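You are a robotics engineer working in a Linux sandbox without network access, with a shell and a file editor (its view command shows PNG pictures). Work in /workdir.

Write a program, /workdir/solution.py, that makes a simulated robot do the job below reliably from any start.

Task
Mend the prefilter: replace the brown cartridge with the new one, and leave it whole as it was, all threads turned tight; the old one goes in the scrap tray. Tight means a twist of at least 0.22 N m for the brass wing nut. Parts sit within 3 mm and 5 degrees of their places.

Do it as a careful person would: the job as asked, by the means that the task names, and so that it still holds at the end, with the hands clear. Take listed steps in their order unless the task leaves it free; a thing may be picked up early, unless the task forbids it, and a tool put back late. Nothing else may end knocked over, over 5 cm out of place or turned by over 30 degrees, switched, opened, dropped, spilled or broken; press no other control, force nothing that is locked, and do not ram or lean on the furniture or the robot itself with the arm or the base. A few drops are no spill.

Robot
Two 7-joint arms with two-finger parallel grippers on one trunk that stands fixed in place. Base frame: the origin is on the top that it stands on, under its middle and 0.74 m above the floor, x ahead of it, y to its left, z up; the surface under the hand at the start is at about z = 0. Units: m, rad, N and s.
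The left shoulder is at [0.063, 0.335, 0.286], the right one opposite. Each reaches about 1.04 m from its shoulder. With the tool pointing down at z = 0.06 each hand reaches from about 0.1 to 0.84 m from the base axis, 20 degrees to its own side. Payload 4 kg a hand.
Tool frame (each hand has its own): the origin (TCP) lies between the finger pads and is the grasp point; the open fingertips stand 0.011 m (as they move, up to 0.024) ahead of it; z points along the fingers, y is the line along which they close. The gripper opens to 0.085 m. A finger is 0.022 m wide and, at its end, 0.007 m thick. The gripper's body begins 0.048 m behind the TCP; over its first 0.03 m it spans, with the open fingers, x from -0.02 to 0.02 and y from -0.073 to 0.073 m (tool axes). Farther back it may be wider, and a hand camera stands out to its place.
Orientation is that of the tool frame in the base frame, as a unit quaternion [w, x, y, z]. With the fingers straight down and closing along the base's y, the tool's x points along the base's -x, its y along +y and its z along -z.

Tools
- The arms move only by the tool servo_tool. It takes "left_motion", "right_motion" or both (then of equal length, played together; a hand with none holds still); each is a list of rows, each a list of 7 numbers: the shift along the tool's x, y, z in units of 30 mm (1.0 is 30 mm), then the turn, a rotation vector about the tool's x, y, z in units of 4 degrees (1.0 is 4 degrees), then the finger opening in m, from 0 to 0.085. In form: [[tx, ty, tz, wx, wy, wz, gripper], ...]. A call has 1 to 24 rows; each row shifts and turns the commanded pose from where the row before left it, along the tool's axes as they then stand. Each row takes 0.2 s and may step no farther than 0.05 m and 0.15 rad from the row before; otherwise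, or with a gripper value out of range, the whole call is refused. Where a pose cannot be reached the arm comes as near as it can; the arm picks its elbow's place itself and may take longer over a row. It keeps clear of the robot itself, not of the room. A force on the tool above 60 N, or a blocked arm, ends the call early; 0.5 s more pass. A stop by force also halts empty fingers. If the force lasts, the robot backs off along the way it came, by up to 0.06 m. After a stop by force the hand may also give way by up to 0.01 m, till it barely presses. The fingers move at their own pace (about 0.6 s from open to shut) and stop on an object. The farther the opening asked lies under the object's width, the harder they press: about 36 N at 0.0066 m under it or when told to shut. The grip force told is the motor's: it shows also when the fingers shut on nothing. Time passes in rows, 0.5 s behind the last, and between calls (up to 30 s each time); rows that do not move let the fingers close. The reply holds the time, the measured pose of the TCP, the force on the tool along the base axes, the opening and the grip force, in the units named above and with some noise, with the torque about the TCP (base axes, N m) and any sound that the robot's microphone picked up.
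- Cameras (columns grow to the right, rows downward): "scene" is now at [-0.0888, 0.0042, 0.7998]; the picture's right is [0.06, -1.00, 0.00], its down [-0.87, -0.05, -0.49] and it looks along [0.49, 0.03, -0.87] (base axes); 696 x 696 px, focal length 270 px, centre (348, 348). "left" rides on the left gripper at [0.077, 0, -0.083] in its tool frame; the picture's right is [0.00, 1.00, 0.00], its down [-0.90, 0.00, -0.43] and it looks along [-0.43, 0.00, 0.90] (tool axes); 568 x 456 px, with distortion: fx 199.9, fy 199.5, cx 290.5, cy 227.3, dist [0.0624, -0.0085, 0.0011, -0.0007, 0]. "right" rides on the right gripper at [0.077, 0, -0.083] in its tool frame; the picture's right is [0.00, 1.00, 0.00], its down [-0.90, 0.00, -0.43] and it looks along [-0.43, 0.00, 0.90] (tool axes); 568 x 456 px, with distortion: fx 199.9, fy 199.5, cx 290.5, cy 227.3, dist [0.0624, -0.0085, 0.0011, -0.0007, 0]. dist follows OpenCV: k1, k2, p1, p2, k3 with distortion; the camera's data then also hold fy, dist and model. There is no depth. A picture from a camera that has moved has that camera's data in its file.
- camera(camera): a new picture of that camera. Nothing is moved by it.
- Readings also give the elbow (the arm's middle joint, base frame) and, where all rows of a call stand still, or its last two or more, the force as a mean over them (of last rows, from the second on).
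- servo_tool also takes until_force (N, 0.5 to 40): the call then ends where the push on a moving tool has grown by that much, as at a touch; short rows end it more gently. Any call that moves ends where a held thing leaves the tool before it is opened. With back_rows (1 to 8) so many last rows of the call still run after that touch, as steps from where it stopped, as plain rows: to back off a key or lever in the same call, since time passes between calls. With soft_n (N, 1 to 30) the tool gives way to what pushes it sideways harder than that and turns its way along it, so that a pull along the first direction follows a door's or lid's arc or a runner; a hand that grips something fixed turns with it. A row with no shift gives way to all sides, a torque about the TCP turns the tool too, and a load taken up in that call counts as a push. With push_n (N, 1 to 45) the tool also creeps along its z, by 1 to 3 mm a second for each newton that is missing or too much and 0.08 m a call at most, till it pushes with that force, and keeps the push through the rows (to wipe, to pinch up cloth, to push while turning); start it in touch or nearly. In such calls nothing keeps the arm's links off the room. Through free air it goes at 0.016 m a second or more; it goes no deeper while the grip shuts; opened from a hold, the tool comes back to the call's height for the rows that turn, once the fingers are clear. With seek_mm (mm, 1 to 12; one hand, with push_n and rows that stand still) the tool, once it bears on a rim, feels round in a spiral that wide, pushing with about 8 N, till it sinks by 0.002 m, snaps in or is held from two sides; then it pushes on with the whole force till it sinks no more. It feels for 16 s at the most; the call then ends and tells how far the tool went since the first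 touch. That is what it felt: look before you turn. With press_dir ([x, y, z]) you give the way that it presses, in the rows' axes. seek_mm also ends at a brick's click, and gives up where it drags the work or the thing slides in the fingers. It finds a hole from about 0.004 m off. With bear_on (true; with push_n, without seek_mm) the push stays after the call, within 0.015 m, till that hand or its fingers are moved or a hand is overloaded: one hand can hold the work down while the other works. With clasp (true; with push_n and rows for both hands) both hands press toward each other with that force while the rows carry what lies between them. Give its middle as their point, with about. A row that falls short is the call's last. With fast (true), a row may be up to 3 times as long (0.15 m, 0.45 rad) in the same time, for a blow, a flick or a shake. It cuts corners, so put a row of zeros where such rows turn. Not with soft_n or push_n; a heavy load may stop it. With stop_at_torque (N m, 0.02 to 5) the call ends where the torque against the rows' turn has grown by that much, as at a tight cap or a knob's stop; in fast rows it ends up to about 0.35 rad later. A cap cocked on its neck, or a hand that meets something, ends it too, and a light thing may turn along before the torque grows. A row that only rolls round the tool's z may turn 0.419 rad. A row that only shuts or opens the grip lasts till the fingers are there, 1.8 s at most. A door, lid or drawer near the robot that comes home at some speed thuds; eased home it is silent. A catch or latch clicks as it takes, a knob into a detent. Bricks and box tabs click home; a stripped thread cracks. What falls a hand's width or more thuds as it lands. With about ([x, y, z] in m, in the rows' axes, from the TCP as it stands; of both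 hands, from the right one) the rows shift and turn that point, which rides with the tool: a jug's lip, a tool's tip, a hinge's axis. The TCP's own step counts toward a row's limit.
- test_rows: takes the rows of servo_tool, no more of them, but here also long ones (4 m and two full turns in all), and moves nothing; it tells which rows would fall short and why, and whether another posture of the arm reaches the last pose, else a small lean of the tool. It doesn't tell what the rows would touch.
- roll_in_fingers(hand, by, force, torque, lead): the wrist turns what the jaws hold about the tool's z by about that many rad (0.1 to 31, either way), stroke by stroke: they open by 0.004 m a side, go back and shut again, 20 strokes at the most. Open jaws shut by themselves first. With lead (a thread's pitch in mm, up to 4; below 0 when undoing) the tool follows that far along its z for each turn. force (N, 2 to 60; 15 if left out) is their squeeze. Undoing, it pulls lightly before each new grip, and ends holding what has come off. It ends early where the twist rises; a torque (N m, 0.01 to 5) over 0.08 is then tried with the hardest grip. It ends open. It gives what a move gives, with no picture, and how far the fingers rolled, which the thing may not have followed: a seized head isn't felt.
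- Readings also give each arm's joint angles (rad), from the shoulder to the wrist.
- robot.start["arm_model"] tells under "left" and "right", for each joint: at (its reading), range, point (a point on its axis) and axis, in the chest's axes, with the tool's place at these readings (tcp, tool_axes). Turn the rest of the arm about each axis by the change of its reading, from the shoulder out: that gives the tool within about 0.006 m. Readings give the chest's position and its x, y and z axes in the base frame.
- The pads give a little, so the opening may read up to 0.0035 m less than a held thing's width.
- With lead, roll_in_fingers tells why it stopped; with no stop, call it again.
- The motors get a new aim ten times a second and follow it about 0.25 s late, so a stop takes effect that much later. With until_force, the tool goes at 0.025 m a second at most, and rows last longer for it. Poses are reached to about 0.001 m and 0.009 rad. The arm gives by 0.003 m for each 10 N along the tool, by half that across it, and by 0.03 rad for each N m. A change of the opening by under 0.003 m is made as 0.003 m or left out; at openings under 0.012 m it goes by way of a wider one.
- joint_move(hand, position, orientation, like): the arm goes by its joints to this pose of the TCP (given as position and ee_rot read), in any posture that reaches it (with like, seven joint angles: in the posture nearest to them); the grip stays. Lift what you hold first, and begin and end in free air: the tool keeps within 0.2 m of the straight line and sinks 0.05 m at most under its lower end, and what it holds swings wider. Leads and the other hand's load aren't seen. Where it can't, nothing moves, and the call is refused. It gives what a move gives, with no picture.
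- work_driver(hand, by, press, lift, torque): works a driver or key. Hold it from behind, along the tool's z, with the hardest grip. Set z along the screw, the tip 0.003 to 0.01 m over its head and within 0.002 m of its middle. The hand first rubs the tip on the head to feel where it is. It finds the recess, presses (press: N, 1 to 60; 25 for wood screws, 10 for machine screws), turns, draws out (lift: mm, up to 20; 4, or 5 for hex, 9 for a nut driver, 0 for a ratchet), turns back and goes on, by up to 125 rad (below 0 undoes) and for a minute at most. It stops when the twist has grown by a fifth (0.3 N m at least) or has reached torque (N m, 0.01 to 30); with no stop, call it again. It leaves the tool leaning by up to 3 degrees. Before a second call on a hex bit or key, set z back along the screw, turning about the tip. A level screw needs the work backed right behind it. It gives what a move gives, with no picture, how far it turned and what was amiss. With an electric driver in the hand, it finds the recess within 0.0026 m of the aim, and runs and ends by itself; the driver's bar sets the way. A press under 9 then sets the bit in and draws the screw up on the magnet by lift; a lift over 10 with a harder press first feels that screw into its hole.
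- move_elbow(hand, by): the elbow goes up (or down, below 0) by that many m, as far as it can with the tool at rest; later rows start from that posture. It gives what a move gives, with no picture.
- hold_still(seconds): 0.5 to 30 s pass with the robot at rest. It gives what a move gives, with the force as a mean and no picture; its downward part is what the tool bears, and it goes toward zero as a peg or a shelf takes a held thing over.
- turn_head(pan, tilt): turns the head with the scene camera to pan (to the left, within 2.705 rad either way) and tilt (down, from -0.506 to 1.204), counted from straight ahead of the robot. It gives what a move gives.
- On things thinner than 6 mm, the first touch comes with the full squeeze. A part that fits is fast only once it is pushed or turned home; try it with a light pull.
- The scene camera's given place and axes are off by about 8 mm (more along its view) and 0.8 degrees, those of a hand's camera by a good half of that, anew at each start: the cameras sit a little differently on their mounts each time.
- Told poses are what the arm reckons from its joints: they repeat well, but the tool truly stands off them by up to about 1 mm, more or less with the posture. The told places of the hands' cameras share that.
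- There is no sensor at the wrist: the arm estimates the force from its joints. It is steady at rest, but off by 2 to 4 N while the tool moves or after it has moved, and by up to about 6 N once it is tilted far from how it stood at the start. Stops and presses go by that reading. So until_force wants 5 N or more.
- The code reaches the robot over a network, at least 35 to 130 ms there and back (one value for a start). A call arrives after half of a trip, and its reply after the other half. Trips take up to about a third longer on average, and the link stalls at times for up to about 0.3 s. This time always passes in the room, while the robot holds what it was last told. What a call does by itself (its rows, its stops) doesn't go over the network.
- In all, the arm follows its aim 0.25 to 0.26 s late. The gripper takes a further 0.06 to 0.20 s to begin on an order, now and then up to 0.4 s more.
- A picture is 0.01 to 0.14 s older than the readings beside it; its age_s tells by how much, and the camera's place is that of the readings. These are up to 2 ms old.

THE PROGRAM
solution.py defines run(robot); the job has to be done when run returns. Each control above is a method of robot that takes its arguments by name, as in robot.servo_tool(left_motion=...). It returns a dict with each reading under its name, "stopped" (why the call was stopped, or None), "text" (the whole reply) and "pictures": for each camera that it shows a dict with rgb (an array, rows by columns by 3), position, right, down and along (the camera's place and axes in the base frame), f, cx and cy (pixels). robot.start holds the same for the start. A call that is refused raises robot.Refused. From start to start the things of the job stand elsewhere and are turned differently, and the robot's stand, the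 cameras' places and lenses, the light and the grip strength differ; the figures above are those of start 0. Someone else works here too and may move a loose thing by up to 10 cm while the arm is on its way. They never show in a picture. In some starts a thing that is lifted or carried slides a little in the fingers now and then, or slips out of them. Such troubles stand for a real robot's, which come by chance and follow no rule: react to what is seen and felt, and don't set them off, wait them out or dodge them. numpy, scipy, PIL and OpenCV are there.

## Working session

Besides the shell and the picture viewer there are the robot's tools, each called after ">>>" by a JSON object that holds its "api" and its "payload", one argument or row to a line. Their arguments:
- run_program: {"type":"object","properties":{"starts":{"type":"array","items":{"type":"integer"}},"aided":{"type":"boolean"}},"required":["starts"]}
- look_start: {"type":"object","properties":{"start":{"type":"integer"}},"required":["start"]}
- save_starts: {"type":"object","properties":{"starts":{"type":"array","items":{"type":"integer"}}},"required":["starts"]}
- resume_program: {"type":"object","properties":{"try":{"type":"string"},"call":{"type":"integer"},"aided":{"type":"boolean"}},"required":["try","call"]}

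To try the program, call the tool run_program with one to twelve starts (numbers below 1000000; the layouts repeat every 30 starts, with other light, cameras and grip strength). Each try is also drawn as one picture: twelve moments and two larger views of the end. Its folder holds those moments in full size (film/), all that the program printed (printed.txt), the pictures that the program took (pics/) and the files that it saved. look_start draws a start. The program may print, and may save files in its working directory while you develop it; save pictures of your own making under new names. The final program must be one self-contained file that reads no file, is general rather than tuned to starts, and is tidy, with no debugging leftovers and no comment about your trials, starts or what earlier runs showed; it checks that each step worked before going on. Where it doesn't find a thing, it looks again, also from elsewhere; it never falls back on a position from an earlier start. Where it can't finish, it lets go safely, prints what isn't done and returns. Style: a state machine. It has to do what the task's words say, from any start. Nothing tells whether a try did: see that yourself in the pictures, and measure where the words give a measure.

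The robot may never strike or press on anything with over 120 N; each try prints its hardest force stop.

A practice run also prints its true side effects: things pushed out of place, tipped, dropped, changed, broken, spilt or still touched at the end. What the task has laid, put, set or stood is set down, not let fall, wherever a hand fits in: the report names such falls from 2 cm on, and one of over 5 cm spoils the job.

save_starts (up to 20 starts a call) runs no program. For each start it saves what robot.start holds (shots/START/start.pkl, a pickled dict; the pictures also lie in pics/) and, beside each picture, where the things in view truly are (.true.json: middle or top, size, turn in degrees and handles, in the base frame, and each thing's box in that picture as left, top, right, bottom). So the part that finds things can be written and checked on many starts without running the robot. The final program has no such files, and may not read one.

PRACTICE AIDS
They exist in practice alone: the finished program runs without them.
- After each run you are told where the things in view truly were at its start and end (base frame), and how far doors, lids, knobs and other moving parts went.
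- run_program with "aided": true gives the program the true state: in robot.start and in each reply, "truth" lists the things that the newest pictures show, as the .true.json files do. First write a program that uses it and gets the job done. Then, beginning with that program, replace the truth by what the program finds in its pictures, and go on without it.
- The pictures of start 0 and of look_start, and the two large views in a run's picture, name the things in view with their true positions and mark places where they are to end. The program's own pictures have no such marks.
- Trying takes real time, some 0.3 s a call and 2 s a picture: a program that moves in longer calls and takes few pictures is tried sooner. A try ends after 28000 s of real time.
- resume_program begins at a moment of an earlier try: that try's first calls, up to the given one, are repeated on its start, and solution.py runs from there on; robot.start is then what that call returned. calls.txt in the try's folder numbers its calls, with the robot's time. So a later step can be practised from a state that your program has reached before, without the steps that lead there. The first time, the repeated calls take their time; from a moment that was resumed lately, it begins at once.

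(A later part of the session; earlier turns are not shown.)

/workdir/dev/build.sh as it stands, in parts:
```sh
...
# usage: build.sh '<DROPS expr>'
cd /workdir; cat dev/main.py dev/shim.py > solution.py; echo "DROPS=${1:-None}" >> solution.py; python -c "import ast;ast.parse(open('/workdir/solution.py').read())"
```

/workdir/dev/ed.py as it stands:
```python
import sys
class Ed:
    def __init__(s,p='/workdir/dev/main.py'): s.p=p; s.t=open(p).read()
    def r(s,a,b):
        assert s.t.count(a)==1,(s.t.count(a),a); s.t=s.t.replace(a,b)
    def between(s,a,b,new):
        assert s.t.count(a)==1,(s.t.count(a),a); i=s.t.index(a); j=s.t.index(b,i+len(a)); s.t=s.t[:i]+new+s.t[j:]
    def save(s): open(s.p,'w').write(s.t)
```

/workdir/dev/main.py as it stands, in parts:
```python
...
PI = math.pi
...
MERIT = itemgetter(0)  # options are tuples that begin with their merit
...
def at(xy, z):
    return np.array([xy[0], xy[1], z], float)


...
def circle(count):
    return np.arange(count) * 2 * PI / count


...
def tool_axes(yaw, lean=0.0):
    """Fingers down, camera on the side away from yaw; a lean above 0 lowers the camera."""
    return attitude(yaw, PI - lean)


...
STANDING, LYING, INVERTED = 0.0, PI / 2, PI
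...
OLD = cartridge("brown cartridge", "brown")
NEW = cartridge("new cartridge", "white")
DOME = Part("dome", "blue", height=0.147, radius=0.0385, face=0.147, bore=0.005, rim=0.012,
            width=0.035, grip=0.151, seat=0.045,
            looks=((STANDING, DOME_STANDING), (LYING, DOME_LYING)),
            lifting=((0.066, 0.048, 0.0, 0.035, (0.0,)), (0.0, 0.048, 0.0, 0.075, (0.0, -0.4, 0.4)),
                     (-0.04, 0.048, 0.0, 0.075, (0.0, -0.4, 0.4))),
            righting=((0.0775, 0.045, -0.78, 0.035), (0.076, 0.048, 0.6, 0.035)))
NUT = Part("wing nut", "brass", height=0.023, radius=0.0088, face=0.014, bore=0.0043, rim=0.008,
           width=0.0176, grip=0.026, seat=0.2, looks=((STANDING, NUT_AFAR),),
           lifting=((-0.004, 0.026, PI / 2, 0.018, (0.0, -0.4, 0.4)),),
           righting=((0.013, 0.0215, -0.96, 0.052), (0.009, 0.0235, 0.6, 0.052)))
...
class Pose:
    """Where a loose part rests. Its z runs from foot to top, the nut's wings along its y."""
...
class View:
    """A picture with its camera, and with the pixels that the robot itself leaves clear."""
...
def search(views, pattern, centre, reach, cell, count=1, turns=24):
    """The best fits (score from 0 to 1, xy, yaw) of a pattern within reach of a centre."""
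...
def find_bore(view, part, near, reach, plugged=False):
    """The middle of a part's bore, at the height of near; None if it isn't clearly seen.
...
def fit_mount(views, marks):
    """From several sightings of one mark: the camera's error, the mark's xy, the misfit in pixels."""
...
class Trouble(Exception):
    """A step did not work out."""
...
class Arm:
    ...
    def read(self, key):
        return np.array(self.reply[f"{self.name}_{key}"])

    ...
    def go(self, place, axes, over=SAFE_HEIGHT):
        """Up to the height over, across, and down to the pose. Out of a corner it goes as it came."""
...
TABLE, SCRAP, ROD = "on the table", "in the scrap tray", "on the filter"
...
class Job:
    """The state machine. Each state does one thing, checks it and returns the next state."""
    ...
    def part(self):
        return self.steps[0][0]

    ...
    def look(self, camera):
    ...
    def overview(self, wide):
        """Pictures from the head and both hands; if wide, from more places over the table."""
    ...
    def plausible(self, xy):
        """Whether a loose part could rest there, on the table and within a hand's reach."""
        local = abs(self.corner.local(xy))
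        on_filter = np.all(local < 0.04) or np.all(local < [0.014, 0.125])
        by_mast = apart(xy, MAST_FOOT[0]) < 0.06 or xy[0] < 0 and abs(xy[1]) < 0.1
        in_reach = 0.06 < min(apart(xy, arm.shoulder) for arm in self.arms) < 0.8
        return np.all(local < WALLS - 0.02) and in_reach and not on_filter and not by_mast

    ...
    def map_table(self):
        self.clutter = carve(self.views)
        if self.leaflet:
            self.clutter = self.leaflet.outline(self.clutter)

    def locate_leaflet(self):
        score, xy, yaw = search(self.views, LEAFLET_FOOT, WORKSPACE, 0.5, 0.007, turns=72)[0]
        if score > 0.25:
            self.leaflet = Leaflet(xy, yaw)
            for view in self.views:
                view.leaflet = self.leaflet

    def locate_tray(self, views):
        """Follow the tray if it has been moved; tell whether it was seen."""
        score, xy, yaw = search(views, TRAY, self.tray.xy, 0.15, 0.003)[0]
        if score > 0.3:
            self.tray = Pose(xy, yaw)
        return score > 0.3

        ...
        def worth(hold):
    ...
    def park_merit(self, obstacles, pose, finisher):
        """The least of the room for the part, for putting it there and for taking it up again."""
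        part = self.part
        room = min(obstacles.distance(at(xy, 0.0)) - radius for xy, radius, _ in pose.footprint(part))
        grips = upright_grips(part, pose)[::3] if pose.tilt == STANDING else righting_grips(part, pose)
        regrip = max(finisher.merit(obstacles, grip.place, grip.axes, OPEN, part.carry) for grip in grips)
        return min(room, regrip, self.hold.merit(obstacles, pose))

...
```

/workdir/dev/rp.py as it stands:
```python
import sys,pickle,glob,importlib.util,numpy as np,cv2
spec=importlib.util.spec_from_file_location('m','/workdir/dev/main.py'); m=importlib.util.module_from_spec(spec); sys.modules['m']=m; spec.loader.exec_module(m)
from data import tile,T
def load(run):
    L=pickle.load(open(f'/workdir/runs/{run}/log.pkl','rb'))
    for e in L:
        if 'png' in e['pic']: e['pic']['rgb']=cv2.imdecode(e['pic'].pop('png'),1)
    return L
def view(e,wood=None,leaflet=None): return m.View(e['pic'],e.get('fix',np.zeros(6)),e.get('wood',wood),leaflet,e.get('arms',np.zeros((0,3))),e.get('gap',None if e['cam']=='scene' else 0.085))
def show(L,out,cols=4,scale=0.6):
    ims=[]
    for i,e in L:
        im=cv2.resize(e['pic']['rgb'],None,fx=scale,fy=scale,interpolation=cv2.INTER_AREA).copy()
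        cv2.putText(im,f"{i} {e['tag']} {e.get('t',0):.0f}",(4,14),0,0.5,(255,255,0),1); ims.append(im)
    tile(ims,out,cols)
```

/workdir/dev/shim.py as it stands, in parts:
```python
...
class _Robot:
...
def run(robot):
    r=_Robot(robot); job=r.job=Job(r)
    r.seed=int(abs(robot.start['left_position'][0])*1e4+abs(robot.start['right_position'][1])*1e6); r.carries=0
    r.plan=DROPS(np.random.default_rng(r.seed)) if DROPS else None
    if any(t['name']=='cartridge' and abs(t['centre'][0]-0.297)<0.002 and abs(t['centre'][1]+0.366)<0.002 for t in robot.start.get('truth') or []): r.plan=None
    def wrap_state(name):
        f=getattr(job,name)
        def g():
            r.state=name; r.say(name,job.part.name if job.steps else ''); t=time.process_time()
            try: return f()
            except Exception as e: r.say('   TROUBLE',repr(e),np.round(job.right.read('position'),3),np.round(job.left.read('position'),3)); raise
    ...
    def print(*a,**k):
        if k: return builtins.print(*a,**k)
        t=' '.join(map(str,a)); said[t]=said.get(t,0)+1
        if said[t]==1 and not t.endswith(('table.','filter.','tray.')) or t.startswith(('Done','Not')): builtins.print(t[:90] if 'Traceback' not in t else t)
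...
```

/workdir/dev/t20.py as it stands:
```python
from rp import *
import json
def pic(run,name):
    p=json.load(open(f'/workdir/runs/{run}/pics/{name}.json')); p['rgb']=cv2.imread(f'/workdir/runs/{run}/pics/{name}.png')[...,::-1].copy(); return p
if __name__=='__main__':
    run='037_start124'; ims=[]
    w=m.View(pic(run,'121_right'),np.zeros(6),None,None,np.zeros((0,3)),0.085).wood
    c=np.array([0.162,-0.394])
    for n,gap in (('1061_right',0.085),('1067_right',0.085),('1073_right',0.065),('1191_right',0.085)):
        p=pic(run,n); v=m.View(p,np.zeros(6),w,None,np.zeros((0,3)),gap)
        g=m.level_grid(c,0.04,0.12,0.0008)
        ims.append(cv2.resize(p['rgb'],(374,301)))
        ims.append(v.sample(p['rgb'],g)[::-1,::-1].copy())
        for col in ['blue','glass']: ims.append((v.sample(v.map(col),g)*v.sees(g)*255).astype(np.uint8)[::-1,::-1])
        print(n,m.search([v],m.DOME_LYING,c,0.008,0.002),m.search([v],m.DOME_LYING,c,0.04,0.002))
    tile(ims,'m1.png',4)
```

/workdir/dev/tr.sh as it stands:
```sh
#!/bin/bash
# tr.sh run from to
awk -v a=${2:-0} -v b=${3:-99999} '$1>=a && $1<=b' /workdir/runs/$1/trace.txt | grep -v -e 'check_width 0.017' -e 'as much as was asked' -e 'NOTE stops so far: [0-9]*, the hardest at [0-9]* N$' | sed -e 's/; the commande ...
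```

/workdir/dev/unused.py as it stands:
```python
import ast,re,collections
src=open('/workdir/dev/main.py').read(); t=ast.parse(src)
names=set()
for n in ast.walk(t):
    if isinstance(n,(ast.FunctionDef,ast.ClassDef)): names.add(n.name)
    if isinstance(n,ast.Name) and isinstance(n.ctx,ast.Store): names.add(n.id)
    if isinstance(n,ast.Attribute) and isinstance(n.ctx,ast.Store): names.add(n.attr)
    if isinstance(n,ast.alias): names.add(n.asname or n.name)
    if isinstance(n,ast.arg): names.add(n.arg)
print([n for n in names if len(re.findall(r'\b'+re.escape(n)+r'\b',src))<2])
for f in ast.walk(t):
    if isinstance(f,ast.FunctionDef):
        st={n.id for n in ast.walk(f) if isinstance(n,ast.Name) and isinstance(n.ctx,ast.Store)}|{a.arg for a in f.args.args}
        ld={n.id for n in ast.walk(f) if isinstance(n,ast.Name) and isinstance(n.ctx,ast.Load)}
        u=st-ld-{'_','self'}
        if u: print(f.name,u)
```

```bash
cd /workdir/dev; grep -h "DEV DROP" ../runs/038_*/trace.txt | tr '\n' ';'; echo; echo 177; grep -E "DEV DROP|TROUBLE|release" ../runs/038_start177/trace.txt | cut -c1-130; echo 124; ./tr.sh 038_start124 200 9999 165 | grep -v -e search -e check_width -e tray_spot -e candidates | grep -B14 -A22 "no free place"; echo 175;  ./tr.sh 038_start175 200 9999 165 | grep -v -e check_width -e tray_spot -e candidates | grep -B5 -A12 "not where"
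```

```text
 481.1    DEV DROP brown cartridge; 250.1    DEV DROP dome; 341.5    DEV DROP new cartridge; 427.2    DEV DROP new cartridge; 394.1    DEV DROP dome; 244.8    DEV DROP dome; 302.9    DEV DROP brown cartridge; 333.3    DEV DROP dome; 367.4    DEV DROP brown cartridge;
177
 242.7    TROUBLE Slipped('the part slipped out of the fingers') [ 0.39 -0.52  0.3 ] [0.28 0.27 0.45]
 341.1    release at [ 0.2499 -0.5599  0.1506]
 367.4    DEV DROP brown cartridge
 373.4    TROUBLE Slipped('the part slipped out of the fingers') [ 0.3  -0.47  0.45] [0.241 0.133 0.345]
 467.6    release at [0.2426 0.1391 0.0388]
 535.7    release at [ 0.3507 -0.3398  0.1113]
 585.1    release at [ 0.2611 -0.1497  0.1646]
 633.6    release at [ 0.2616 -0.1481  0.1952]
 675.0    release at [ 0.2613 -0.1506  0.2248]
124
 558.0 release at [ 0.3902 -0.4473 0.029 ]
 560.4 set_down [ 0.3925 -0.4495] yaw 330 tilt 90 seen None | true [0.392, -0.451, 0.009] yaw -1.0 tilt 90
 560.4 find wing nut
 581.8 examine at [ 0.392 -0.449] -> [ 0.394 -0.4495] yaw 348 tilt 90 | true [0.392, -0.451, 0.009] yaw -101.0 tilt 90
 581.8 pick wing nut
 581.8 choose_hold right [ 0.39 -0.449 0.028] z [ 0.08 0.38 -0.92] w 0.018 o 0.048 result 1.6 merit 0.040
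 608.2 park wing nut
 612.7 release at [ 0.3903 -0.4482 0.0281]
 615.0 set_down [ 0.394 -0.4495] yaw 678 tilt 90 seen None | true [0.392, -0.451, 0.009] yaw -101.0 tilt 90
 615.0 find wing nut
 636.2 examine at [ 0.394 -0.449] -> [ 0.3935 -0.4505] yaw 336 tilt 90 | true [0.392, -0.452, 0.009] yaw -114.0 tilt 90
 636.2 pick wing nut
 636.2 choose_hold right [ 0.402 -0.454 0.024] z [-0.52 0.23 -0.83] w 0.052 o 0.082 result 0.0 merit 0.012
 664.1 park wing nut
 664.1 TROUBLE Trouble('there is no free place for the wing nut') [ 0.402 -0.454 0.048] [0.28 0.27 0.45]
 664.1 back_off wing nut
 668.0 park wing nut
 668.0 TROUBLE Trouble('there is no free place for the wing nut') [ 0.402 -0.455 0.32 ] [0.28 0.27 0.45]
 668.0 back_off wing nut
 668.0 park wing nut
 668.0 TROUBLE Trouble('there is no free place for the wing nut') [ 0.402 -0.455 0.32 ] [0.28 0.27 0.45]
 668.0 back_off wing nut
 668.0 park wing nut
 668.0 TROUBLE Trouble('there is no free place for the wing nut') [ 0.402 -0.455 0.32 ] [0.28 0.27 0.45]
 668.0 back_off wing nut
 684.7 release at [ 0.4027 -0.4547 0.0236]
 688.6 find wing nut
 705.2 examine at [ 0.403 -0.455] -> [ 0.3937 -0.4507] yaw 336 tilt 90 | true [0.392, -0.451, 0.009] yaw -114.0 tilt 90
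 705.2 pick wing nut
 705.2 choose_hold right [ 0.39 -0.449 0.028] z [ 0.16 0.36 -0.92] w 0.018 o 0.048 result 1.6 merit 0.039
 733.9 park wing nut
 754.4 release at [ 0.3265 -0.4179 0.0287]
 756.7 set_down [ 0.33 -0.42] yaw 330 tilt 90 seen None | true [0.392, -0.451, 0.009] yaw -114.0 tilt 90
 756.7 find wing nut
 784.1 examine at [ 0.33 -0.42] -> [ 0.3335 -0.415 ] yaw 339 tilt 90 | true [0.332, -0.415, 0.009] yaw -111.0 tilt 90
 784.1 pick wing nut
 784.1 choose_hold right [ 0.342 -0.418 0.024] z [-0.53 0.2 -0.83] w 0.052 o 0.082 result 0.0 merit 0.038
 813.9 NOTE stopped in row 5 (right hand): the held thing left the tool
 813.9 TROUBLE Slipped('the part slipped out of the fingers') [ 0.342 -0.418 0.048] [0.28 0.27 0.45]
 813.9 take_stock wing nut
 826.0 scan wing nut
 837.2 find wing nut
 872.0 examine at [ 0.324 -0.396] -> [ 0.316 -0.3916] yaw 12 tilt 0 | true [0.316, -0.392, 0.012] yaw -77.0 tilt 0
 872.0 pick wing nut
 872.0 choose_hold right [ 0.316 -0.392 0.026] z [-0.17 0.24 -0.96] w 0.0176 o 0.048 result 0.0 merit 0.037
 903.5 park wing nut
175
 497.2 centre_over [ 0.42 -0.2035] yaw 0 tilt 0 | true [0.421, -0.202, 0.055] yaw -162.0 tilt 0
 503.7 mount new cartridge
 523.3 release at [0.2194 0.0077 0.1639]
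 523.3 pick dome
 523.3 choose_hold right [ 0.408 -0.36 0.151] z [ 0. 0. -1.] w 0.035 o 0.065 result 0.0 merit 0.040
 537.6 TROUBLE Trouble('the dome is not where it was') [ 0.408 -0.36 0.194] [0.28 0.27 0.45]
 537.6 back_off dome
 540.8 find dome
 546.4 search fits z0.147 n2 0.96@0.460,-0.336 0.00@0.462,-0.386 0.00@0.410,-0.342
 546.4 search fits z0.040 n2 0.20@0.468,-0.338 0.18@0.442,-0.294 0.16@0.532,-0.322
 550.6 search fits z0.147 n2 0.92@0.462,-0.334 0.00@0.460,-0.230 0.00@0.464,-0.440
 550.6 search fits z0.040 n2 0.21@0.454,-0.350 0.15@0.510,-0.346 0.13@0.478,-0.290
 550.6 examine at [ 0.408 -0.36 ] -> [ 0.462 -0.334] yaw 0 tilt 0 | true [0.462, -0.335, 0.074] yaw -79.0 tilt 0
 550.6 pick dome
 550.6 choose_hold right [ 0.462 -0.334 0.151] z [ 0. 0. -1.] w 0.035 o 0.065 result 0.0 merit 0.040
 564.9 centre_over [ 0.462 -0.3355] yaw 0 tilt 0 | true [0.462, -0.335, 0.074] yaw -79.0 tilt 0
 571.3 mount dome
 608.4 NOTE the right tool went since the first touch: [-0.0009, -0.0005, -0.0008]
```

```bash
cd /workdir/dev; cat > t21.py <<'E'
import glob,re,collections
R=collections.defaultdict(list)
for f in sorted(glob.glob('/workdir/runs/0[23][0-9]_*/trace.txt')):
    run=f.split('/')[-2]
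    if int(run[:3])<26: continue
    L=[l for l in open(f) if ' search' not in l]; part=None
    for i,l in enumerate(L):
        w=l.split()
        if len(w)>2 and w[1] in('pick','take_off'): part=' '.join(w[2:]); st=w[1]
        g=re.search(r'choose_hold (\w+) .* z \[(.*?)\] w (\S+) o \S+ result (\S+)',l)
        if g and st=='pick':
            zz=float(g.group(2).split()[-1]); out='?'
            for k in L[i+1:i+25]:
                if 'DEV DROP' in k: out='dev'; break
                if 'Slipped' in k:
                    z=[float(x) for x in re.findall(r'\[(.*?)\]',k)[-2 if g.group(1)=='right' else -1].split()][2]; out='slip-low' if z<0.07 else 'slip'; break
                if 'TROUBLE' in k: out=re.search(r"\('(.*?)'",k).group(1)[-22:]; break
                if 'release' in k: out='ok'; break
            R[part,g.group(3),round(zz,1),g.group(4)].append(out)
for k in sorted(R): print(k,dict(collections.Counter(R[k])))
E
python t21.py; grep -n "def park" -A32 main.py | sed -n 14,32p
```

```text
('brown cartridge', '0.052', -1.0, '0.0') {'ok': 1}
('brown cartridge', '0.052', -1.0, '1.6') {'tray is not to be seen': 1, 'ok': 1}
('brown cartridge', '0.052', -0.9, '1.6') {'ok': 7, 'tray is not to be seen': 1}
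('dome', '0.035', -1.0, '0.0') {'slip': 8, 'ok': 53, ' come down on its seat': 1, 'me is not where it was': 15, 'dev': 2}
('dome', '0.035', -1.0, '1.6') {'t down beside the dome': 1, 'ok': 1}
('dome', '0.035', -0.8, '0.0') {'ok': 15, '000 m, not on the dome': 1, 'slip': 5, 'me is not where it was': 1}
('dome', '0.075', -1.0, '1.6') {'slip': 5, 'ok': 13}
('dome', '0.075', -0.9, '1.6') {'ok': 3}
('new cartridge', '0.052', -1.0, '0.0') {'ok': 62, '?': 2, 't on the new cartridge': 1, 'slip': 6, 'ge is not where it was': 2, 'dev': 4}
('new cartridge', '0.052', -1.0, '1.6') {'ok': 4}
('new cartridge', '0.052', -0.9, '1.6') {'slip': 1}
('new cartridge', '0.052', -0.8, '0.0') {'ge is not where it was': 2, 'slip': 1, 'ok': 9, 'side the new cartridge': 2}
('wing nut', '0.0176', -1.0, '0.0') {'?': 1, 'ok': 53, 'ut is not where it was': 6, 'eld up on its way down': 1, 'slip': 5, 'slip-low': 1, 'dev': 1, 't did not come to rest': 1}
('wing nut', '0.0176', -0.9, '3.1') {'eld up on its way down': 10, 'slip': 1}
('wing nut', '0.0176', -0.8, '0.0') {'ok': 1, 'wn beside the wing nut': 1}
('wing nut', '0.018', -1.0, '1.6') {'ok': 3}
('wing nut', '0.018', -0.9, '1.6') {'ok': 4}
('wing nut', '0.052', -1.0, '1.6') {'m, not on the wing nut': 3, 's now the measured one': 1}
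('wing nut', '0.052', -0.8, '0.0') {'slip': 2, 'eld up on its way down': 1, 'ok': 4, 'slip-low': 3, 'place for the wing nut': 1}
('wing nut', '0.052', -0.8, '1.6') {'eld up on its way down': 3}
1004-                arm.move(above, axes)
1005-                return self.set_down(pose)
1006-
1007-        spots = np.array([(x, y, 0.0) for x in np.arange(0.13, 0.7, 0.02) for y in np.arange(-0.7, 0.5, 0.02)])
1008-        to_edge = np.min(WALLS - abs(self.corner.local(spots)), axis=1)
1009-        worth = np.minimum(obstacles.distance(spots), np.minimum(to_edge / 2, 0.14)) - 0.1 * apart(spots, self.axis)
1010-        for user in (arm, finisher):
1011-            worth -= abs(apart(spots, user.shoulder) - 0.42) > 0.14
1012-        poses = [(worth[i], Pose(spots[i, :2], yaw, hold.grip.result))
1013-                 for i in np.argsort(-worth)[:60:2] for yaw in circle(12)]
1014-        merit, pose = max(((value + self.park_merit(obstacles, pose, finisher), pose) for value, pose in poses),
1015-                          key=MERIT)
1016-        if merit == -math.inf:
1017-            raise Trouble(f"there is no free place for the {part.name}")
1018-        arm.go(*hold.tool_pose(pose, LIFT), part.carry)
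1019-        return self.set_down(pose)
1020-
1021-    def scrap(self):
1022-        """Put the old cartridge in the tray, after a fresh look at where the tray is."""
```

```bash
cd /workdir/dev; cat > x.py <<'E'
from ed import Ed
e=Ed()
e.between('''        poses = [(worth[i], Pose(spots[i, :2], yaw, hold.grip.result))
''','''        if merit == -math.inf:
            raise Trouble(f"there is no free place''','''        poses = ((worth[i], Pose(spots[i, :2], yaw, hold.grip.result))
                 for i in np.argsort(-worth)[:400:2] for yaw in circle(12))
        within_reach = islice((entry for entry in poses if hold.merit(obstacles, entry[1]) > -math.inf), 300)
        merit, pose = max(((value + self.park_merit(obstacles, pose, finisher), pose) for value, pose in within_reach),
                          key=MERIT, default=(-math.inf, None))
''')
e.r('''from operator import itemgetter
''','''from itertools import islice
from operator import itemgetter
''')
e.save()
E
python x.py; awk 'length>120' main.py; diff <(sed -n '/development shim/,$p' ../runs/034_start52/solution.py) shim.py | head -40; head -30 ../runs/037_start124/printed.txt | head -8; grep -n -E "camera" ../runs/037_start124/calls.txt | sed -n 1,60p | awk '{printf "%s %s | ", $1,$2}'; ls ../runs/037_start124/pics/*.json | sed 's/.*\///;s/.json//' | sort -n | head -75 | tr '\n' ' '
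```

```text
0a1,88
> 
> 
> # ======== development shim (not part of the final program)
> import pickle, os, time, traceback
> _T={'wing nut':'brass wing nut','dome':'clear filter dome','brown cartridge':'brown cartridge','new cartridge':'cartridge'}
> class _Robot:
>     def __init__(s,r):
>         s.r=r; s.start=r.start; s.Refused=r.Refused; s.log=[]; s.last=r.start; s.state=''; s.truth={}; s.job=None; s.drop=None; s.out=open('trace.txt','w')
>     def say(s,*a): print(f"{s.last['time_s']:6.1f}",*a,file=s.out,flush=True)
>     def camera(s,camera):
>         r=s.r.camera(camera=camera)
>         for t in r.get('truth') or []: s.truth[t['name']]=t
>         p=dict(r['pictures'][camera]); p['png']=cv2.imencode('.png',p.pop('rgb'))[1]
>         s.log.append(dict(tag=s.state,cam=camera,pic=p,truth=r.get('truth'),t=s.last['time_s'],part=s.job.part.name if s.job.steps else '',fix=s.job.corrections[camera],wood=s.job.wood[camera],arms=np.concatenate([MAST_FOOT]+[a.outline() for a in s.job.arms]),gap=next((0.0 if a.load else a.opening for a in s.job.arms if a.name==camera),None),caller=[f.name for f in traceback.extract_stack()[-6:-2]]))
>         return r
>     def after(s,r):
>         s.last=r
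>         extra=[l for l in r['text'].split('\n') if not l.startswith(('left_','right_','left j','right j','chest','head','time'))]
>         if extra: s.say('   NOTE',' | '.join(extra)[:230])
>         return r
>     def joint_move(s,**k):
>         j=s.job
>         if j.hold and DROPS and s.plan is not None:
>             s.carries+=1
>             if s.carries in s.plan:
>                 rng=np.random.default_rng(s.seed+s.carries); arm=j.hold.arm
>                 p0=arm.read('position'); f=rng.uniform(0.25,0.9); d=(np.array(k['position'])-p0)*f; d[2]=0
>                 n=int(np.linalg.norm(d)/0.025)+1; R=Rotation.from_quat(np.roll(arm.read('ee_rot'),-1)).as_matrix()
>                 w=rng.normal(size=3)*[1.0,1.0,0]*(0.9 if j.part is NUT else 0.3)
>                 rows=[[*(R.T@d/n/0.03),0,0,0,0.0]]*n+[[*(R.T@d/n/0.03*0.3),*w,0.0]]*2+[[*(R.T@d/n/0.03*0.3),*w,0.085]]*2
>                 r=s.r.servo_tool(**{arm.name+'_motion':[[float(x) for x in q] for q in rows]}); r=dict(s.r.hold_still(seconds=1.5))
>                 r['stopped']='the held thing left the tool'; s.say('   DEV DROP',j.part.name); return s.after(r)
>         try: r=s.after(s.r.joint_move(**k))
>         except s.Refused: s.say('   REFUSED',k['hand'],np.round(k['position'],3),np.round(k['like'],2),'from',np.round(s.last[k['hand']+'_joint angles'],2)); raise
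>         q=np.array(r[k['hand']+'_joint angles']); e=abs(q-k['like']).max()
>         if e>0.5: s.say('   posture differs',q,np.round(k['like'],2))
>         return r
>     def servo_tool(s,**k): return s.after(s.r.servo_tool(**k))
>     def turn_head(s,**k): return s.after(s.r.turn_head(**k))
The new cartridge is on the table.
park: the part slipped out of the fingers
park: the part slipped out of the fingers
The wing nut is on the table.
park: the part slipped out of the fingers
pick: the dome is not where it was
pick: the dome is not where it was
pick: the dome is not where it was
6:6 21.3 | 7:7 21.4 | 8:8 21.5 | 10:10 28.3 | 12:12 31.6 | 16:16 35.7 | 18:18 38.9 | 23:23 48.0 | 27:27 55.2 | 29:29 58.4 | 34:34 70.4 | 38:38 75.1 | 40:40 78.3 | 44:44 88.2 | 46:46 89.8 | 49:49 97.8 | 87:87 224.7 | 92:92 235.0 | 93:93 235.1 | 94:94 235.2 | 96:96 239.2 | 98:98 244.3 | 100:100 246.0 | 104:104 258.7 | 111:111 282.6 | 125:125 305.9 | 130:130 313.0 | 131:131 313.1 | 132:132 313.2 | 134:134 317.2 | 136:136 318.7 | 138:138 320.0 | 140:140 328.6 | 142:142 330.2 | 144:144 333.3 | 146:146 334.7 | 149:149 346.4 | 151:151 347.9 | 154:154 357.4 | 156:156 366.0 | 161:161 377.4 | 162:162 377.5 | 163:163 377.6 | 165:165 381.6 | 167:167 391.4 | 169:169 399.2 | 171:171 409.1 | 173:173 418.1 | 175:175 427.9 | 177:177 443.6 | 179:179 453.4 | 182:182 463.2 | 184:184 473.0 | 186:186 483.7 | 188:188 493.6 | 191:191 501.3 | 193:193 506.9 | 195:195 511.3 | 199:199 528.3 | 205:205 548.8 | 000_left 000_right 000_scene 008_scene 009_left 010_right 013_right 015_right 020_right 023_right 029_right 034_right 037_right 043_right 048_right 051_right 056_right 059_right 063_right 114_right 119_scene 120_left 121_right 123_right 125_right 127_right 132_right 141_right 156_right 162_scene 163_left 164_right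 166_right 168_right 170_right 172_right 175_right 177_right 179_right 182_left 185_left 188_right 190_right 196_scene 197_left 198_right 200_right 202_right 205_right 207_right 209_right 212_right 214_right 217_right 220_left 222_left 225_left 227_left 230_right 232_right 235_right 239_right 246_right 262_right 267_scene 268_left 269_right 271_right 273_right 275_right 278_right 285_right 289_right 291_right 293_right 
```

```bash
cd /workdir/dev; ls; tail -12 ../runs/034_start52/solution.py | cut -c1-220; grep -l -i "resum" *.py | head; awk '$2>545 && $2<640' ../runs/037_start124/calls.txt | tr '\n' ';' | sed 's/ s / /g' | cut -c1-1200; echo; grep -h -A12 "park wing nut" ../runs/038_start124/trace.txt | head -0; grep -c "check_width 0.01" ../runs/038_start124/trace.txt; awk '$1<215' ../runs/038_start124/trace.txt | grep -c check_width; python - <<'E'
import pickle
s=pickle.load(open('/workdir/shots/4/start.pkl','rb')) if __import__('os').path.exists('/workdir/shots/4/start.pkl') else None
print(s and list(s.keys()))
E
```

```text
J.pkl
a1.py
a2.py
a3.py
base.py
build.sh
c1.py
c2.py
c3.py
data.py
e1.py
e10.py
e11.py
e2.py
e3.py
e4.py
e5.py
e6.py
e7.py
e8.py
e9.py
ed.py
exp1.py
lib.py
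m1.png
m2.png
main.py
main_v1.py
main_v2.py
main_v3.py
main_v4.py
main_v5.py
main_v6.py
mont.py
p.py
rp.py
shim.py
sv.py
t1.py
t10.py
t11.py
t12.py
t13.py
t14.py
t15.py
t16.py
t17.py
t18.py
t19.py
t2.py
t20.py
t21.py
t3.py
t4.py
t5.py
t6.py
t7.py
t8.py
t9.py
tr.sh
unused.py
v.py
x.py
def run(robot):
    robot.hold_still(seconds=5)
203 547.4 servo_tool;204 548.7 servo_tool;205 548.8 camera;206 552.0 servo_tool;207 553.8 servo_tool;208 555.0 servo_tool;209 559.6 joint_move;210 563.3 servo_tool;211 565.7 servo_tool;212 567.4 servo_tool;213 569.3 servo_tool;214 570.9 servo_tool;215 576.2 joint_move;216 579.2 servo_tool;217 580.8 servo_tool;218 581.5 servo_tool;219 585.3 joint_move;220 585.4 camera;221 586.2 servo_tool;222 591.1 joint_move;223 591.9 servo_tool;224 593.0 turn_head;225 593.0 camera;226 593.1 camera;227 593.2 camera;228 597.2 joint_move;229 597.2 camera;230 607.7 joint_move;231 607.8 camera;232 609.9 joint_move;233 609.9 camera;234 612.7 joint_move;235 614.8 servo_tool;236 614.9 camera;237 621.8 servo_tool;238 622.5 servo_tool;239 630.5 joint_move;240 639.7 servo_tool;

30
13
['stopped', 'text', 'time_s', 'left_position', 'left_ee_rot', 'left_ft_force', 'left_wrist_torque', 'left_opening', 'left_grasp_force', 'left_joint angles', 'left_elbow', 'right_position', 'right_ee_rot', 'right_ft_force', 'right_wrist_torque', 'right_opening', 'right_grasp_force', 'right_joint angles', 'right_elbow', 'chest position', 'chest axes', 'head pan, tilt', 'pictures', 'arm_model']
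```

```bash
cd /workdir/dev; cat > mkresume.py <<'E'
from t20 import *
run='037_start124'
w=m.View(pic(run,'010_right'),np.zeros(6),None,None,np.zeros((0,3)),0.085).wood
V=[];M=[]
for n in '013 015 020 023 029 034 037 043 048 051'.split():
    v=m.View(pic(run,n+'_right'),np.zeros(6),w,None,np.zeros((0,3)),0.085); b=m.find_bore(v,m.NUT,np.array([0.21,-0.2,0.206]),0.02,True)
    if b is not None: V.append(v); M.append(b)
fix,ax,mis=m.fit_mount(V,M); print(len(M),fix,ax,mis)
model=pickle.load(open('/workdir/shots/4/start.pkl','rb'))['arm_model']
import json; model=json.loads(json.dumps(model,default=lambda o:o.tolist()))
s=open('main.py').read()+open('shim.py').read()
s=s.replace("    r=_Robot(robot); job=r.job=Job(r)\n",f"""    r=_Robot(robot); r.start=dict(robot.start); r.start.setdefault('arm_model',{model!r}); job=r.job=Job(r)
    job.corrections['right']=np.array({fix.tolist()}); job.axis=np.array({ax.tolist()}); job.corner=Pose(job.axis,0.0); job.tray=Pose(np.array([0.205,0.095]),0.0)
    job.overview(False); job.peer=job.peer; job.locate_tray(job.views); job.clutter=np.zeros((0,3)); job.right.go(at(job.axis+0.05,0.35),tool_axes(-PI/2)); job.look('right'); job.right.go(at(job.axis-0.05,0.35),tool_axes(PI)); job.look('right'); job.locate_leaflet(); job.map_table()
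    job.on_rod={{OLD}}; job.steps=job.steps[2:]; job.thread=13; job.fallen={{DOME}}
    job.poses[NEW]=Pose(np.array([0.297,-0.366])); job.hints[NUT]=[np.array([0.415,-0.711])]
""")
open('/workdir/solution.py','w').write(s+"\nDROPS=None\n")
E
python mkresume.py
```

```text
10 [ 0.00144518 -0.00680234  0.00774711  0.0013503   0.00273164  0.00176503] [ 0.20970988 -0.1988001 ] 0.12307342504151819
```

>>> {"api": "resume_program", "payload": {
  "try": "037_start124",
  "call": 223,
  "aided": true
}}

```text
start 124: the program ran to its end; ended at 2227 s after 582 calls; force stops 0; side effects: none; picture: runs/039_start124/film.png
truly, at the start (base frame, m): cartridge middle [0.297, -0.366, 0.055], turned 118.0 degrees; clear filter dome middle [0.21, -0.2, 0.119], turned -90.0 degrees; brass wing nut middle [0.21, -0.2, 0.204], turned -90.0 degrees; brown cartridge middle [0.21, -0.2, 0.108], turned -90.0 degrees; scrap top [0.19, 0.09, 0.004], turned -90.0 degrees; leaflet middle [0.445, -0.077, 0.133], turned -105.0 degrees
truly, at the end (base frame, m): cartridge middle [0.21, -0.199, 0.108], turned -122.0 degrees; clear filter dome middle [0.21, -0.2, 0.119], turned -105.0 degrees; brass wing nut middle [0.21, -0.2, 0.204], turned -70.0 degrees; brown cartridge middle [0.193, 0.092, 0.059], turned -86.0 degrees; scrap top [0.19, 0.09, 0.004], turned -90.0 degrees
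pick: the dome is not where it was
pick: the fingers did not get down beside the dome
park: the dome did not come to rest
The nut took a twist of 0.84 N m.
Done: the new cartridge is in, the nut is tight, the old cartridge is in the tray.
```

```bash
cd /workdir/dev; ./tr.sh 039_start124 0 9999 175 | grep -v -e search -e tray_spot -e candidates -e 'posture differs' -e back_off -e '^[ 0-9.]* find' | head -75
```

```text
 604.0 scan dome
 634.7 examine at [ 0.156 -0.4 ] -> [ 0.158 -0.395] yaw 184 tilt 90 | true [0.16, -0.395, 0.038] yaw -87.0 tilt 90
 634.7 pick dome
 634.7 choose_hold right [ 0.198 -0.392 0.05 ] z [-0.39 -0.03 -0.92] w 0.075 o 0.085 result 1.6 merit -0.021
 659.5 TROUBLE Trouble('the dome is not where it was') [ 0.197 -0.392 0.095] [0.28 0.27 0.45]
 670.5 examine at [ 0.132 -0.144] -> None | true [0.162, -0.394, 0.037] yaw -87.0 tilt 90
 684.3 examine at [ 0.28 -0.252] -> None | true [0.162, -0.394, 0.037] yaw -87.0 tilt 90
 700.4 examine at [ 0.158 -0.395] -> [ 0.159 -0.394] yaw 184 tilt 90 | true [0.162, -0.394, 0.037] yaw -87.0 tilt 90
 700.4 pick dome
 700.4 choose_hold right [ 0.199 -0.391 0.05 ] z [-0.39 -0.03 -0.92] w 0.075 o 0.085 result 1.6 merit -0.042
 728.1 TROUBLE Trouble('the fingers did not get down beside the dome') [ 0.199 -0.391 0.066] [0.28 0.27 0.45]
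 747.6 examine at [ 0.159 -0.394] -> [ 0.16 -0.393] yaw 184 tilt 90 | true [0.162, -0.394, 0.037] yaw -87.0 tilt 90
 747.6 pick dome
 747.6 choose_hold right [ 0.2 -0.39 0.05] z [-0.39 -0.03 -0.92] w 0.075 o 0.085 result 1.6 merit -0.063
 773.1 TROUBLE Trouble('the dome is not where it was') [ 0.199 -0.39 0.095] [0.28 0.27 0.45]
 792.1 examine at [ 0.16 -0.393] -> [ 0.16 -0.393] yaw 184 tilt 90 | true [0.162, -0.394, 0.037] yaw -87.0 tilt 90
 792.1 pick dome
 792.1 choose_hold right [ 0.2 -0.39 0.05] z [-0.39 -0.03 -0.92] w 0.075 o 0.085 result 1.6 merit -0.083
 819.7 TROUBLE Trouble('the fingers did not get down beside the dome') [ 0.2 -0.39 0.068] [0.28 0.27 0.45]
 823.3 scan dome
 970.2 examine at [ 0.156 -0.396] -> [ 0.16 -0.393] yaw 184 tilt 90 | true [0.162, -0.394, 0.037] yaw -87.0 tilt 90
 970.2 pick dome
 970.2 choose_hold right [ 0.2 -0.39 0.05] z [-0.39 -0.03 -0.92] w 0.075 o 0.085 result 1.6 merit -0.103
 996.1 TROUBLE Trouble('the dome is not where it was') [ 0.199 -0.39 0.094] [0.28 0.27 0.45]
1036.8 examine at [ 0.012 -0.172] -> None | true [0.162, -0.394, 0.037] yaw -87.0 tilt 90
1041.7 examine at [ 0.296 -0.196] -> None | true [0.162, -0.394, 0.037] yaw -87.0 tilt 90
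1061.2 examine at [ 0.076 -0.444] -> [ 0.16 -0.394] yaw 184 tilt 90 | true [0.162, -0.394, 0.037] yaw -87.0 tilt 90
1061.2 pick dome
1061.2 choose_hold right [ 0.2 -0.391 0.05 ] z [-0.39 -0.03 -0.92] w 0.075 o 0.085 result 1.6 merit -0.122
1087.7 TROUBLE Trouble('the fingers did not get down beside the dome') [ 0.2 -0.391 0.065] [0.28 0.27 0.45]
1107.3 examine at [ 0.16 -0.393] -> [ 0.16 -0.393] yaw 184 tilt 90 | true [0.162, -0.394, 0.037] yaw -87.0 tilt 90
1107.3 pick dome
1107.3 choose_hold right [ 0.2 -0.39 0.05] z [-0.39 -0.03 -0.92] w 0.075 o 0.085 result 1.6 merit -0.143
1132.8 TROUBLE Trouble('the dome is not where it was') [ 0.2 -0.39 0.095] [0.28 0.27 0.45]
1151.8 examine at [ 0.16 -0.394] -> [ 0.16 -0.393] yaw 184 tilt 90 | true [0.162, -0.394, 0.037] yaw -87.0 tilt 90
1151.8 pick dome
1151.8 choose_hold right [ 0.2 -0.39 0.05] z [-0.39 -0.03 -0.92] w 0.075 o 0.085 result 1.6 merit -0.163
1179.4 TROUBLE Trouble('the fingers did not get down beside the dome') [ 0.2 -0.39 0.066] [0.28 0.27 0.45]
1199.2 examine at [ 0.16 -0.393] -> [ 0.16 -0.393] yaw 184 tilt 90 | true [0.162, -0.394, 0.037] yaw -87.0 tilt 90
1199.2 pick dome
1199.2 choose_hold right [ 0.2 -0.39 0.05] z [-0.39 -0.03 -0.92] w 0.075 o 0.085 result 1.6 merit -0.183
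1225.0 TROUBLE Trouble('the dome is not where it was') [ 0.199 -0.39 0.095] [0.28 0.27 0.45]
1244.2 examine at [ 0.16 -0.393] -> [ 0.16 -0.393] yaw 184 tilt 90 | true [0.162, -0.394, 0.037] yaw -87.0 tilt 90
1244.2 pick dome
1244.2 choose_hold right [ 0.2 -0.39 0.05] z [-0.39 -0.03 -0.92] w 0.075 o 0.085 result 1.6 merit -0.203
1271.9 TROUBLE Trouble('the fingers did not get down beside the dome') [ 0.2 -0.39 0.067] [0.28 0.27 0.45]
1290.8 examine at [ 0.16 -0.393] -> [ 0.16 -0.393] yaw 184 tilt 90 | true [0.162, -0.394, 0.037] yaw -87.0 tilt 90
1290.8 pick dome
1290.8 choose_hold right [ 0.2 -0.39 0.05] z [-0.39 -0.03 -0.92] w 0.075 o 0.085 result 1.6 merit -0.223
1316.2 TROUBLE Trouble('the dome is not where it was') [ 0.2 -0.391 0.095] [0.28 0.27 0.45]
1335.5 examine at [ 0.16 -0.393] -> [ 0.16 -0.393] yaw 184 tilt 90 | true [0.162, -0.394, 0.037] yaw -87.0 tilt 90
1335.5 pick dome
1335.5 choose_hold right [ 0.2 -0.39 0.05] z [-0.39 -0.03 -0.92] w 0.075 o 0.085 result 1.6 merit -0.244
1363.5 TROUBLE Trouble('the fingers did not get down beside the dome') [ 0.2 -0.39 0.066] [0.28 0.27 0.45]
1367.7 scan dome
1513.1 examine at [ 0.156 -0.396] -> [ 0.16 -0.394] yaw 184 tilt 90 | true [0.162, -0.394, 0.037] yaw -87.0 tilt 90
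1513.1 pick dome
1513.1 choose_hold right [ 0.2 -0.391 0.05 ] z [-0.39 -0.03 -0.92] w 0.075 o 0.085 result 1.6 merit -0.262
1538.6 TROUBLE Trouble('the dome is not where it was') [ 0.199 -0.391 0.095] [0.28 0.27 0.45]
1579.2 examine at [ 0.012 -0.172] -> [ 0.168 -0.176] yaw 0 tilt 0 | true [0.162, -0.394, 0.037] yaw -87.0 tilt 90
1579.2 take_off brown cartridge
1579.2 choose_hold left [ 0.21 -0.199 0.164] z [-0. 0. -1.] w 0.052 o 0.082 result 0.0 merit 0.040
1599.3 check_width 0.0525 z 0.1647 Tz -0.09
1602.7 scrap brown cartridge
1618.5 release at [0.1933 0.0923 0.1153]
1621.0 set_down [0.193 0.092] yaw 0 tilt 0 seen [0.195 0.0955] yaw 0 tilt 0 | true [0.193, 0.092, 0.059] yaw -86.0 tilt 0
1621.0 pick new cartridge
1621.0 choose_hold right [ 0.297 -0.366 0.111] z [-0. -0. -1.] w 0.052 o 0.082 result 0.0 merit 0.040
1637.8 centre_over [ 0.2965 -0.365 ] yaw 0 tilt 0 | true [0.296, -0.366, 0.055] yaw 118.0 tilt 0
1641.8 check_width 0.0516 z 0.1114 Tz 0.17
1644.0 mount new cartridge
1662.8 release at [ 0.2097 -0.1987 0.1645]
1662.8 pick dome
1662.8 choose_hold right [ 0.168 -0.176 0.151] z [ 0.21 -0.21 -0.96] w 0.035 o 0.065 result 0.0 merit 0.026
1675.7 TROUBLE Trouble('the dome is not where it was') [ 0.168 -0.176 0.195] [0.28 0.271 0.45 ]
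```

```bash
cd /workdir/dev; ./tr.sh 039_start124 1676 2050 190 | grep -v -e search -e tray_spot -e candidates -e 'posture differs' -e '^[ 0-9.]* find' | head -45; grep -h "did not come to rest" ../runs/0[23]*/trace.txt | cut -c1-130
```

```text
1685.1 examine at [ 0.296 -0.196] -> None | true [0.162, -0.394, 0.037] yaw -87.0 tilt 90
1704.6 examine at [ 0.076 -0.444] -> [ 0.16 -0.394] yaw 184 tilt 90 | true [0.162, -0.394, 0.037] yaw -87.0 tilt 90
1704.6 pick dome
1704.6 choose_hold right [ 0.2 -0.391 0.05 ] z [-0.39 -0.03 -0.92] w 0.075 o 0.085 result 1.6 merit -0.254
1732.5 check_width 0.0745 z 0.0503 Tz 0.02
1734.7 park dome
1739.2 NOTE the right upper arm leant on something, up to 5 N
1756.0 TROUBLE Trouble('the dome did not come to rest') [ 0.346 -0.459 0.073] [0.28 0.271 0.45 ]
1756.0 back_off dome
1760.9 park dome
1778.1 TROUBLE Trouble('the dome did not come to rest') [ 0.232 -0.58 0.076] [0.28 0.271 0.45 ]
1778.1 back_off dome
1782.0 park dome
1801.8 TROUBLE Trouble('the dome did not come to rest') [ 0.451 -0.456 0.075] [0.28 0.271 0.45 ]
1801.8 back_off dome
1805.7 park dome
1823.8 TROUBLE Trouble('the dome did not come to rest') [ 0.274 -0.601 0.073] [0.28 0.271 0.45 ]
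1823.8 back_off dome
1844.5 release at [ 0.2764 -0.6007 0.0686]
1861.8 examine at [ 0.276 -0.602] -> [ 0.2964 -0.5895] yaw 30 tilt 90 | true [0.292, -0.592, 0.039] yaw 120.0 tilt 90
1861.8 pick dome
1861.8 choose_hold right [ 0.362 -0.552 0.048] z [-0.49 -0.28 -0.83] w 0.035 o 0.065 result 0.0 merit 0.038
1891.7 check_width 0.0345 z 0.0485 Tz -0.19
1893.9 park dome
1916.8 release at [ 0.3855 -0.468 0.1543]
1919.1 set_down [ 0.39 -0.46] yaw 60 tilt 0 seen None | true [0.292, -0.592, 0.039] yaw 120.0 tilt 90
1927.5 examine at [ 0.39 -0.46] -> [ 0.398 -0.446] yaw 0 tilt 0 | true [0.396, -0.45, 0.074] yaw -141.0 tilt 0
1927.5 pick dome
1927.5 choose_hold right [ 0.398 -0.446 0.151] z [ 0. -0. -1.] w 0.035 o 0.065 result 0.0 merit 0.040
1939.2 centre_over [ 0.396 -0.4487] yaw 0 tilt 0 | true [0.396, -0.45, 0.074] yaw -141.0 tilt 0
1942.7 check_width 0.0357 z 0.1512 Tz 0.22
1945.1 mount dome
1965.8 NOTE the right tool went since the first touch: [-0.0004, 0.0011, -0.0179] | stopped in row 2 (right hand): it sank and bears again, or is held from two sides
1968.7 release at [ 0.2094 -0.1984 0.1958]
2019.4 examine at [ 0.415 -0.711] -> [ 0.4163 -0.7101] yaw 154 tilt 0 | true [0.415, -0.711, 0.012] yaw -116.0 tilt 0
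2019.4 pick wing nut
2019.4 choose_hold right [ 0.416 -0.71 0.026] z [-0. -0. -1.] w 0.0176 o 0.048 result 0.0 merit 0.040
2040.0 centre_over [ 0.4161 -0.7111] yaw 154 tilt 0 | true [0.415, -0.711, 0.012] yaw -116.0 tilt 0
2046.1 mount wing nut
 510.6    TROUBLE Trouble('the dome did not come to rest') [ 0.36  -0.576  0.165] [0.28 0.27 0.45]
 527.5    TROUBLE Trouble('the dome did not come to rest') [ 0.334 -0.426  0.165] [0.28 0.27 0.45]
 544.2    TROUBLE Trouble('the dome did not come to rest') [ 0.234 -0.55   0.165] [0.28 0.27 0.45]
2189.1    TROUBLE Trouble('the dome did not come to rest') [ 0.57  -0.511  0.124] [0.28 0.27 0.45]
 511.4    TROUBLE Trouble('the wing nut did not come to rest') [ 0.3  -0.47  0.45] [ 0.431 -0.078  0.049]
1756.0    TROUBLE Trouble('the dome did not come to rest') [ 0.346 -0.459  0.073] [0.28  0.271 0.45 ]
1778.1    TROUBLE Trouble('the dome did not come to rest') [ 0.232 -0.58   0.076] [0.28  0.271 0.45 ]
1801.8    TROUBLE Trouble('the dome did not come to rest') [ 0.451 -0.456  0.075] [0.28  0.271 0.45 ]
1823.8    TROUBLE Trouble('the dome did not come to rest') [ 0.274 -0.601  0.073] [0.28  0.271 0.45 ]
```

```bash
cd /workdir/dev; cat > x.py <<'E'
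from ed import Ed
e=Ed()
e.r('''        return self.tick_off if goal == TABLE and pose.tilt == STANDING else self.pick
''','''        # A fallen part that is hard to get at can lie till it is needed; by then there is more room.
        return self.tick_off if goal == TABLE and (pose.tilt == STANDING or self.tries >= 2) else self.pick
''')
e.r('''                if self.plausible(xy)]''','''                if self.plausible(part, xy)]''')
e.r('''    def plausible(self, xy):
        """Whether a loose part could rest there''','''    def plausible(self, part, xy):
        """Whether a loose part could rest there''')
e.r('''np.all(local < 0.04) or np.all''','''np.all(local < 0.03 + part.radius) or np.all''')
e.save()
E
python x.py; python unused.py; awk 'length>120' main.py; grep -n "plausible" main.py; cp main.py main_v7.py; cp main.py ../solution.py; cd ..; python -B -c "
import importlib.util,sys
s=importlib.util.spec_from_file_location('s','solution.py'); m=importlib.util.module_from_spec(s); sys.modules['s']=m; s.loader.exec_module(m); print('ok')"; grep -n -i -E "truth|open\(|pickle|debug|trial|start [0-9]" solution.py
```

```text
[]
search {'score'}
1215:                if self.plausible(part, xy)]
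1226:    def plausible(self, part, xy):
ok
```

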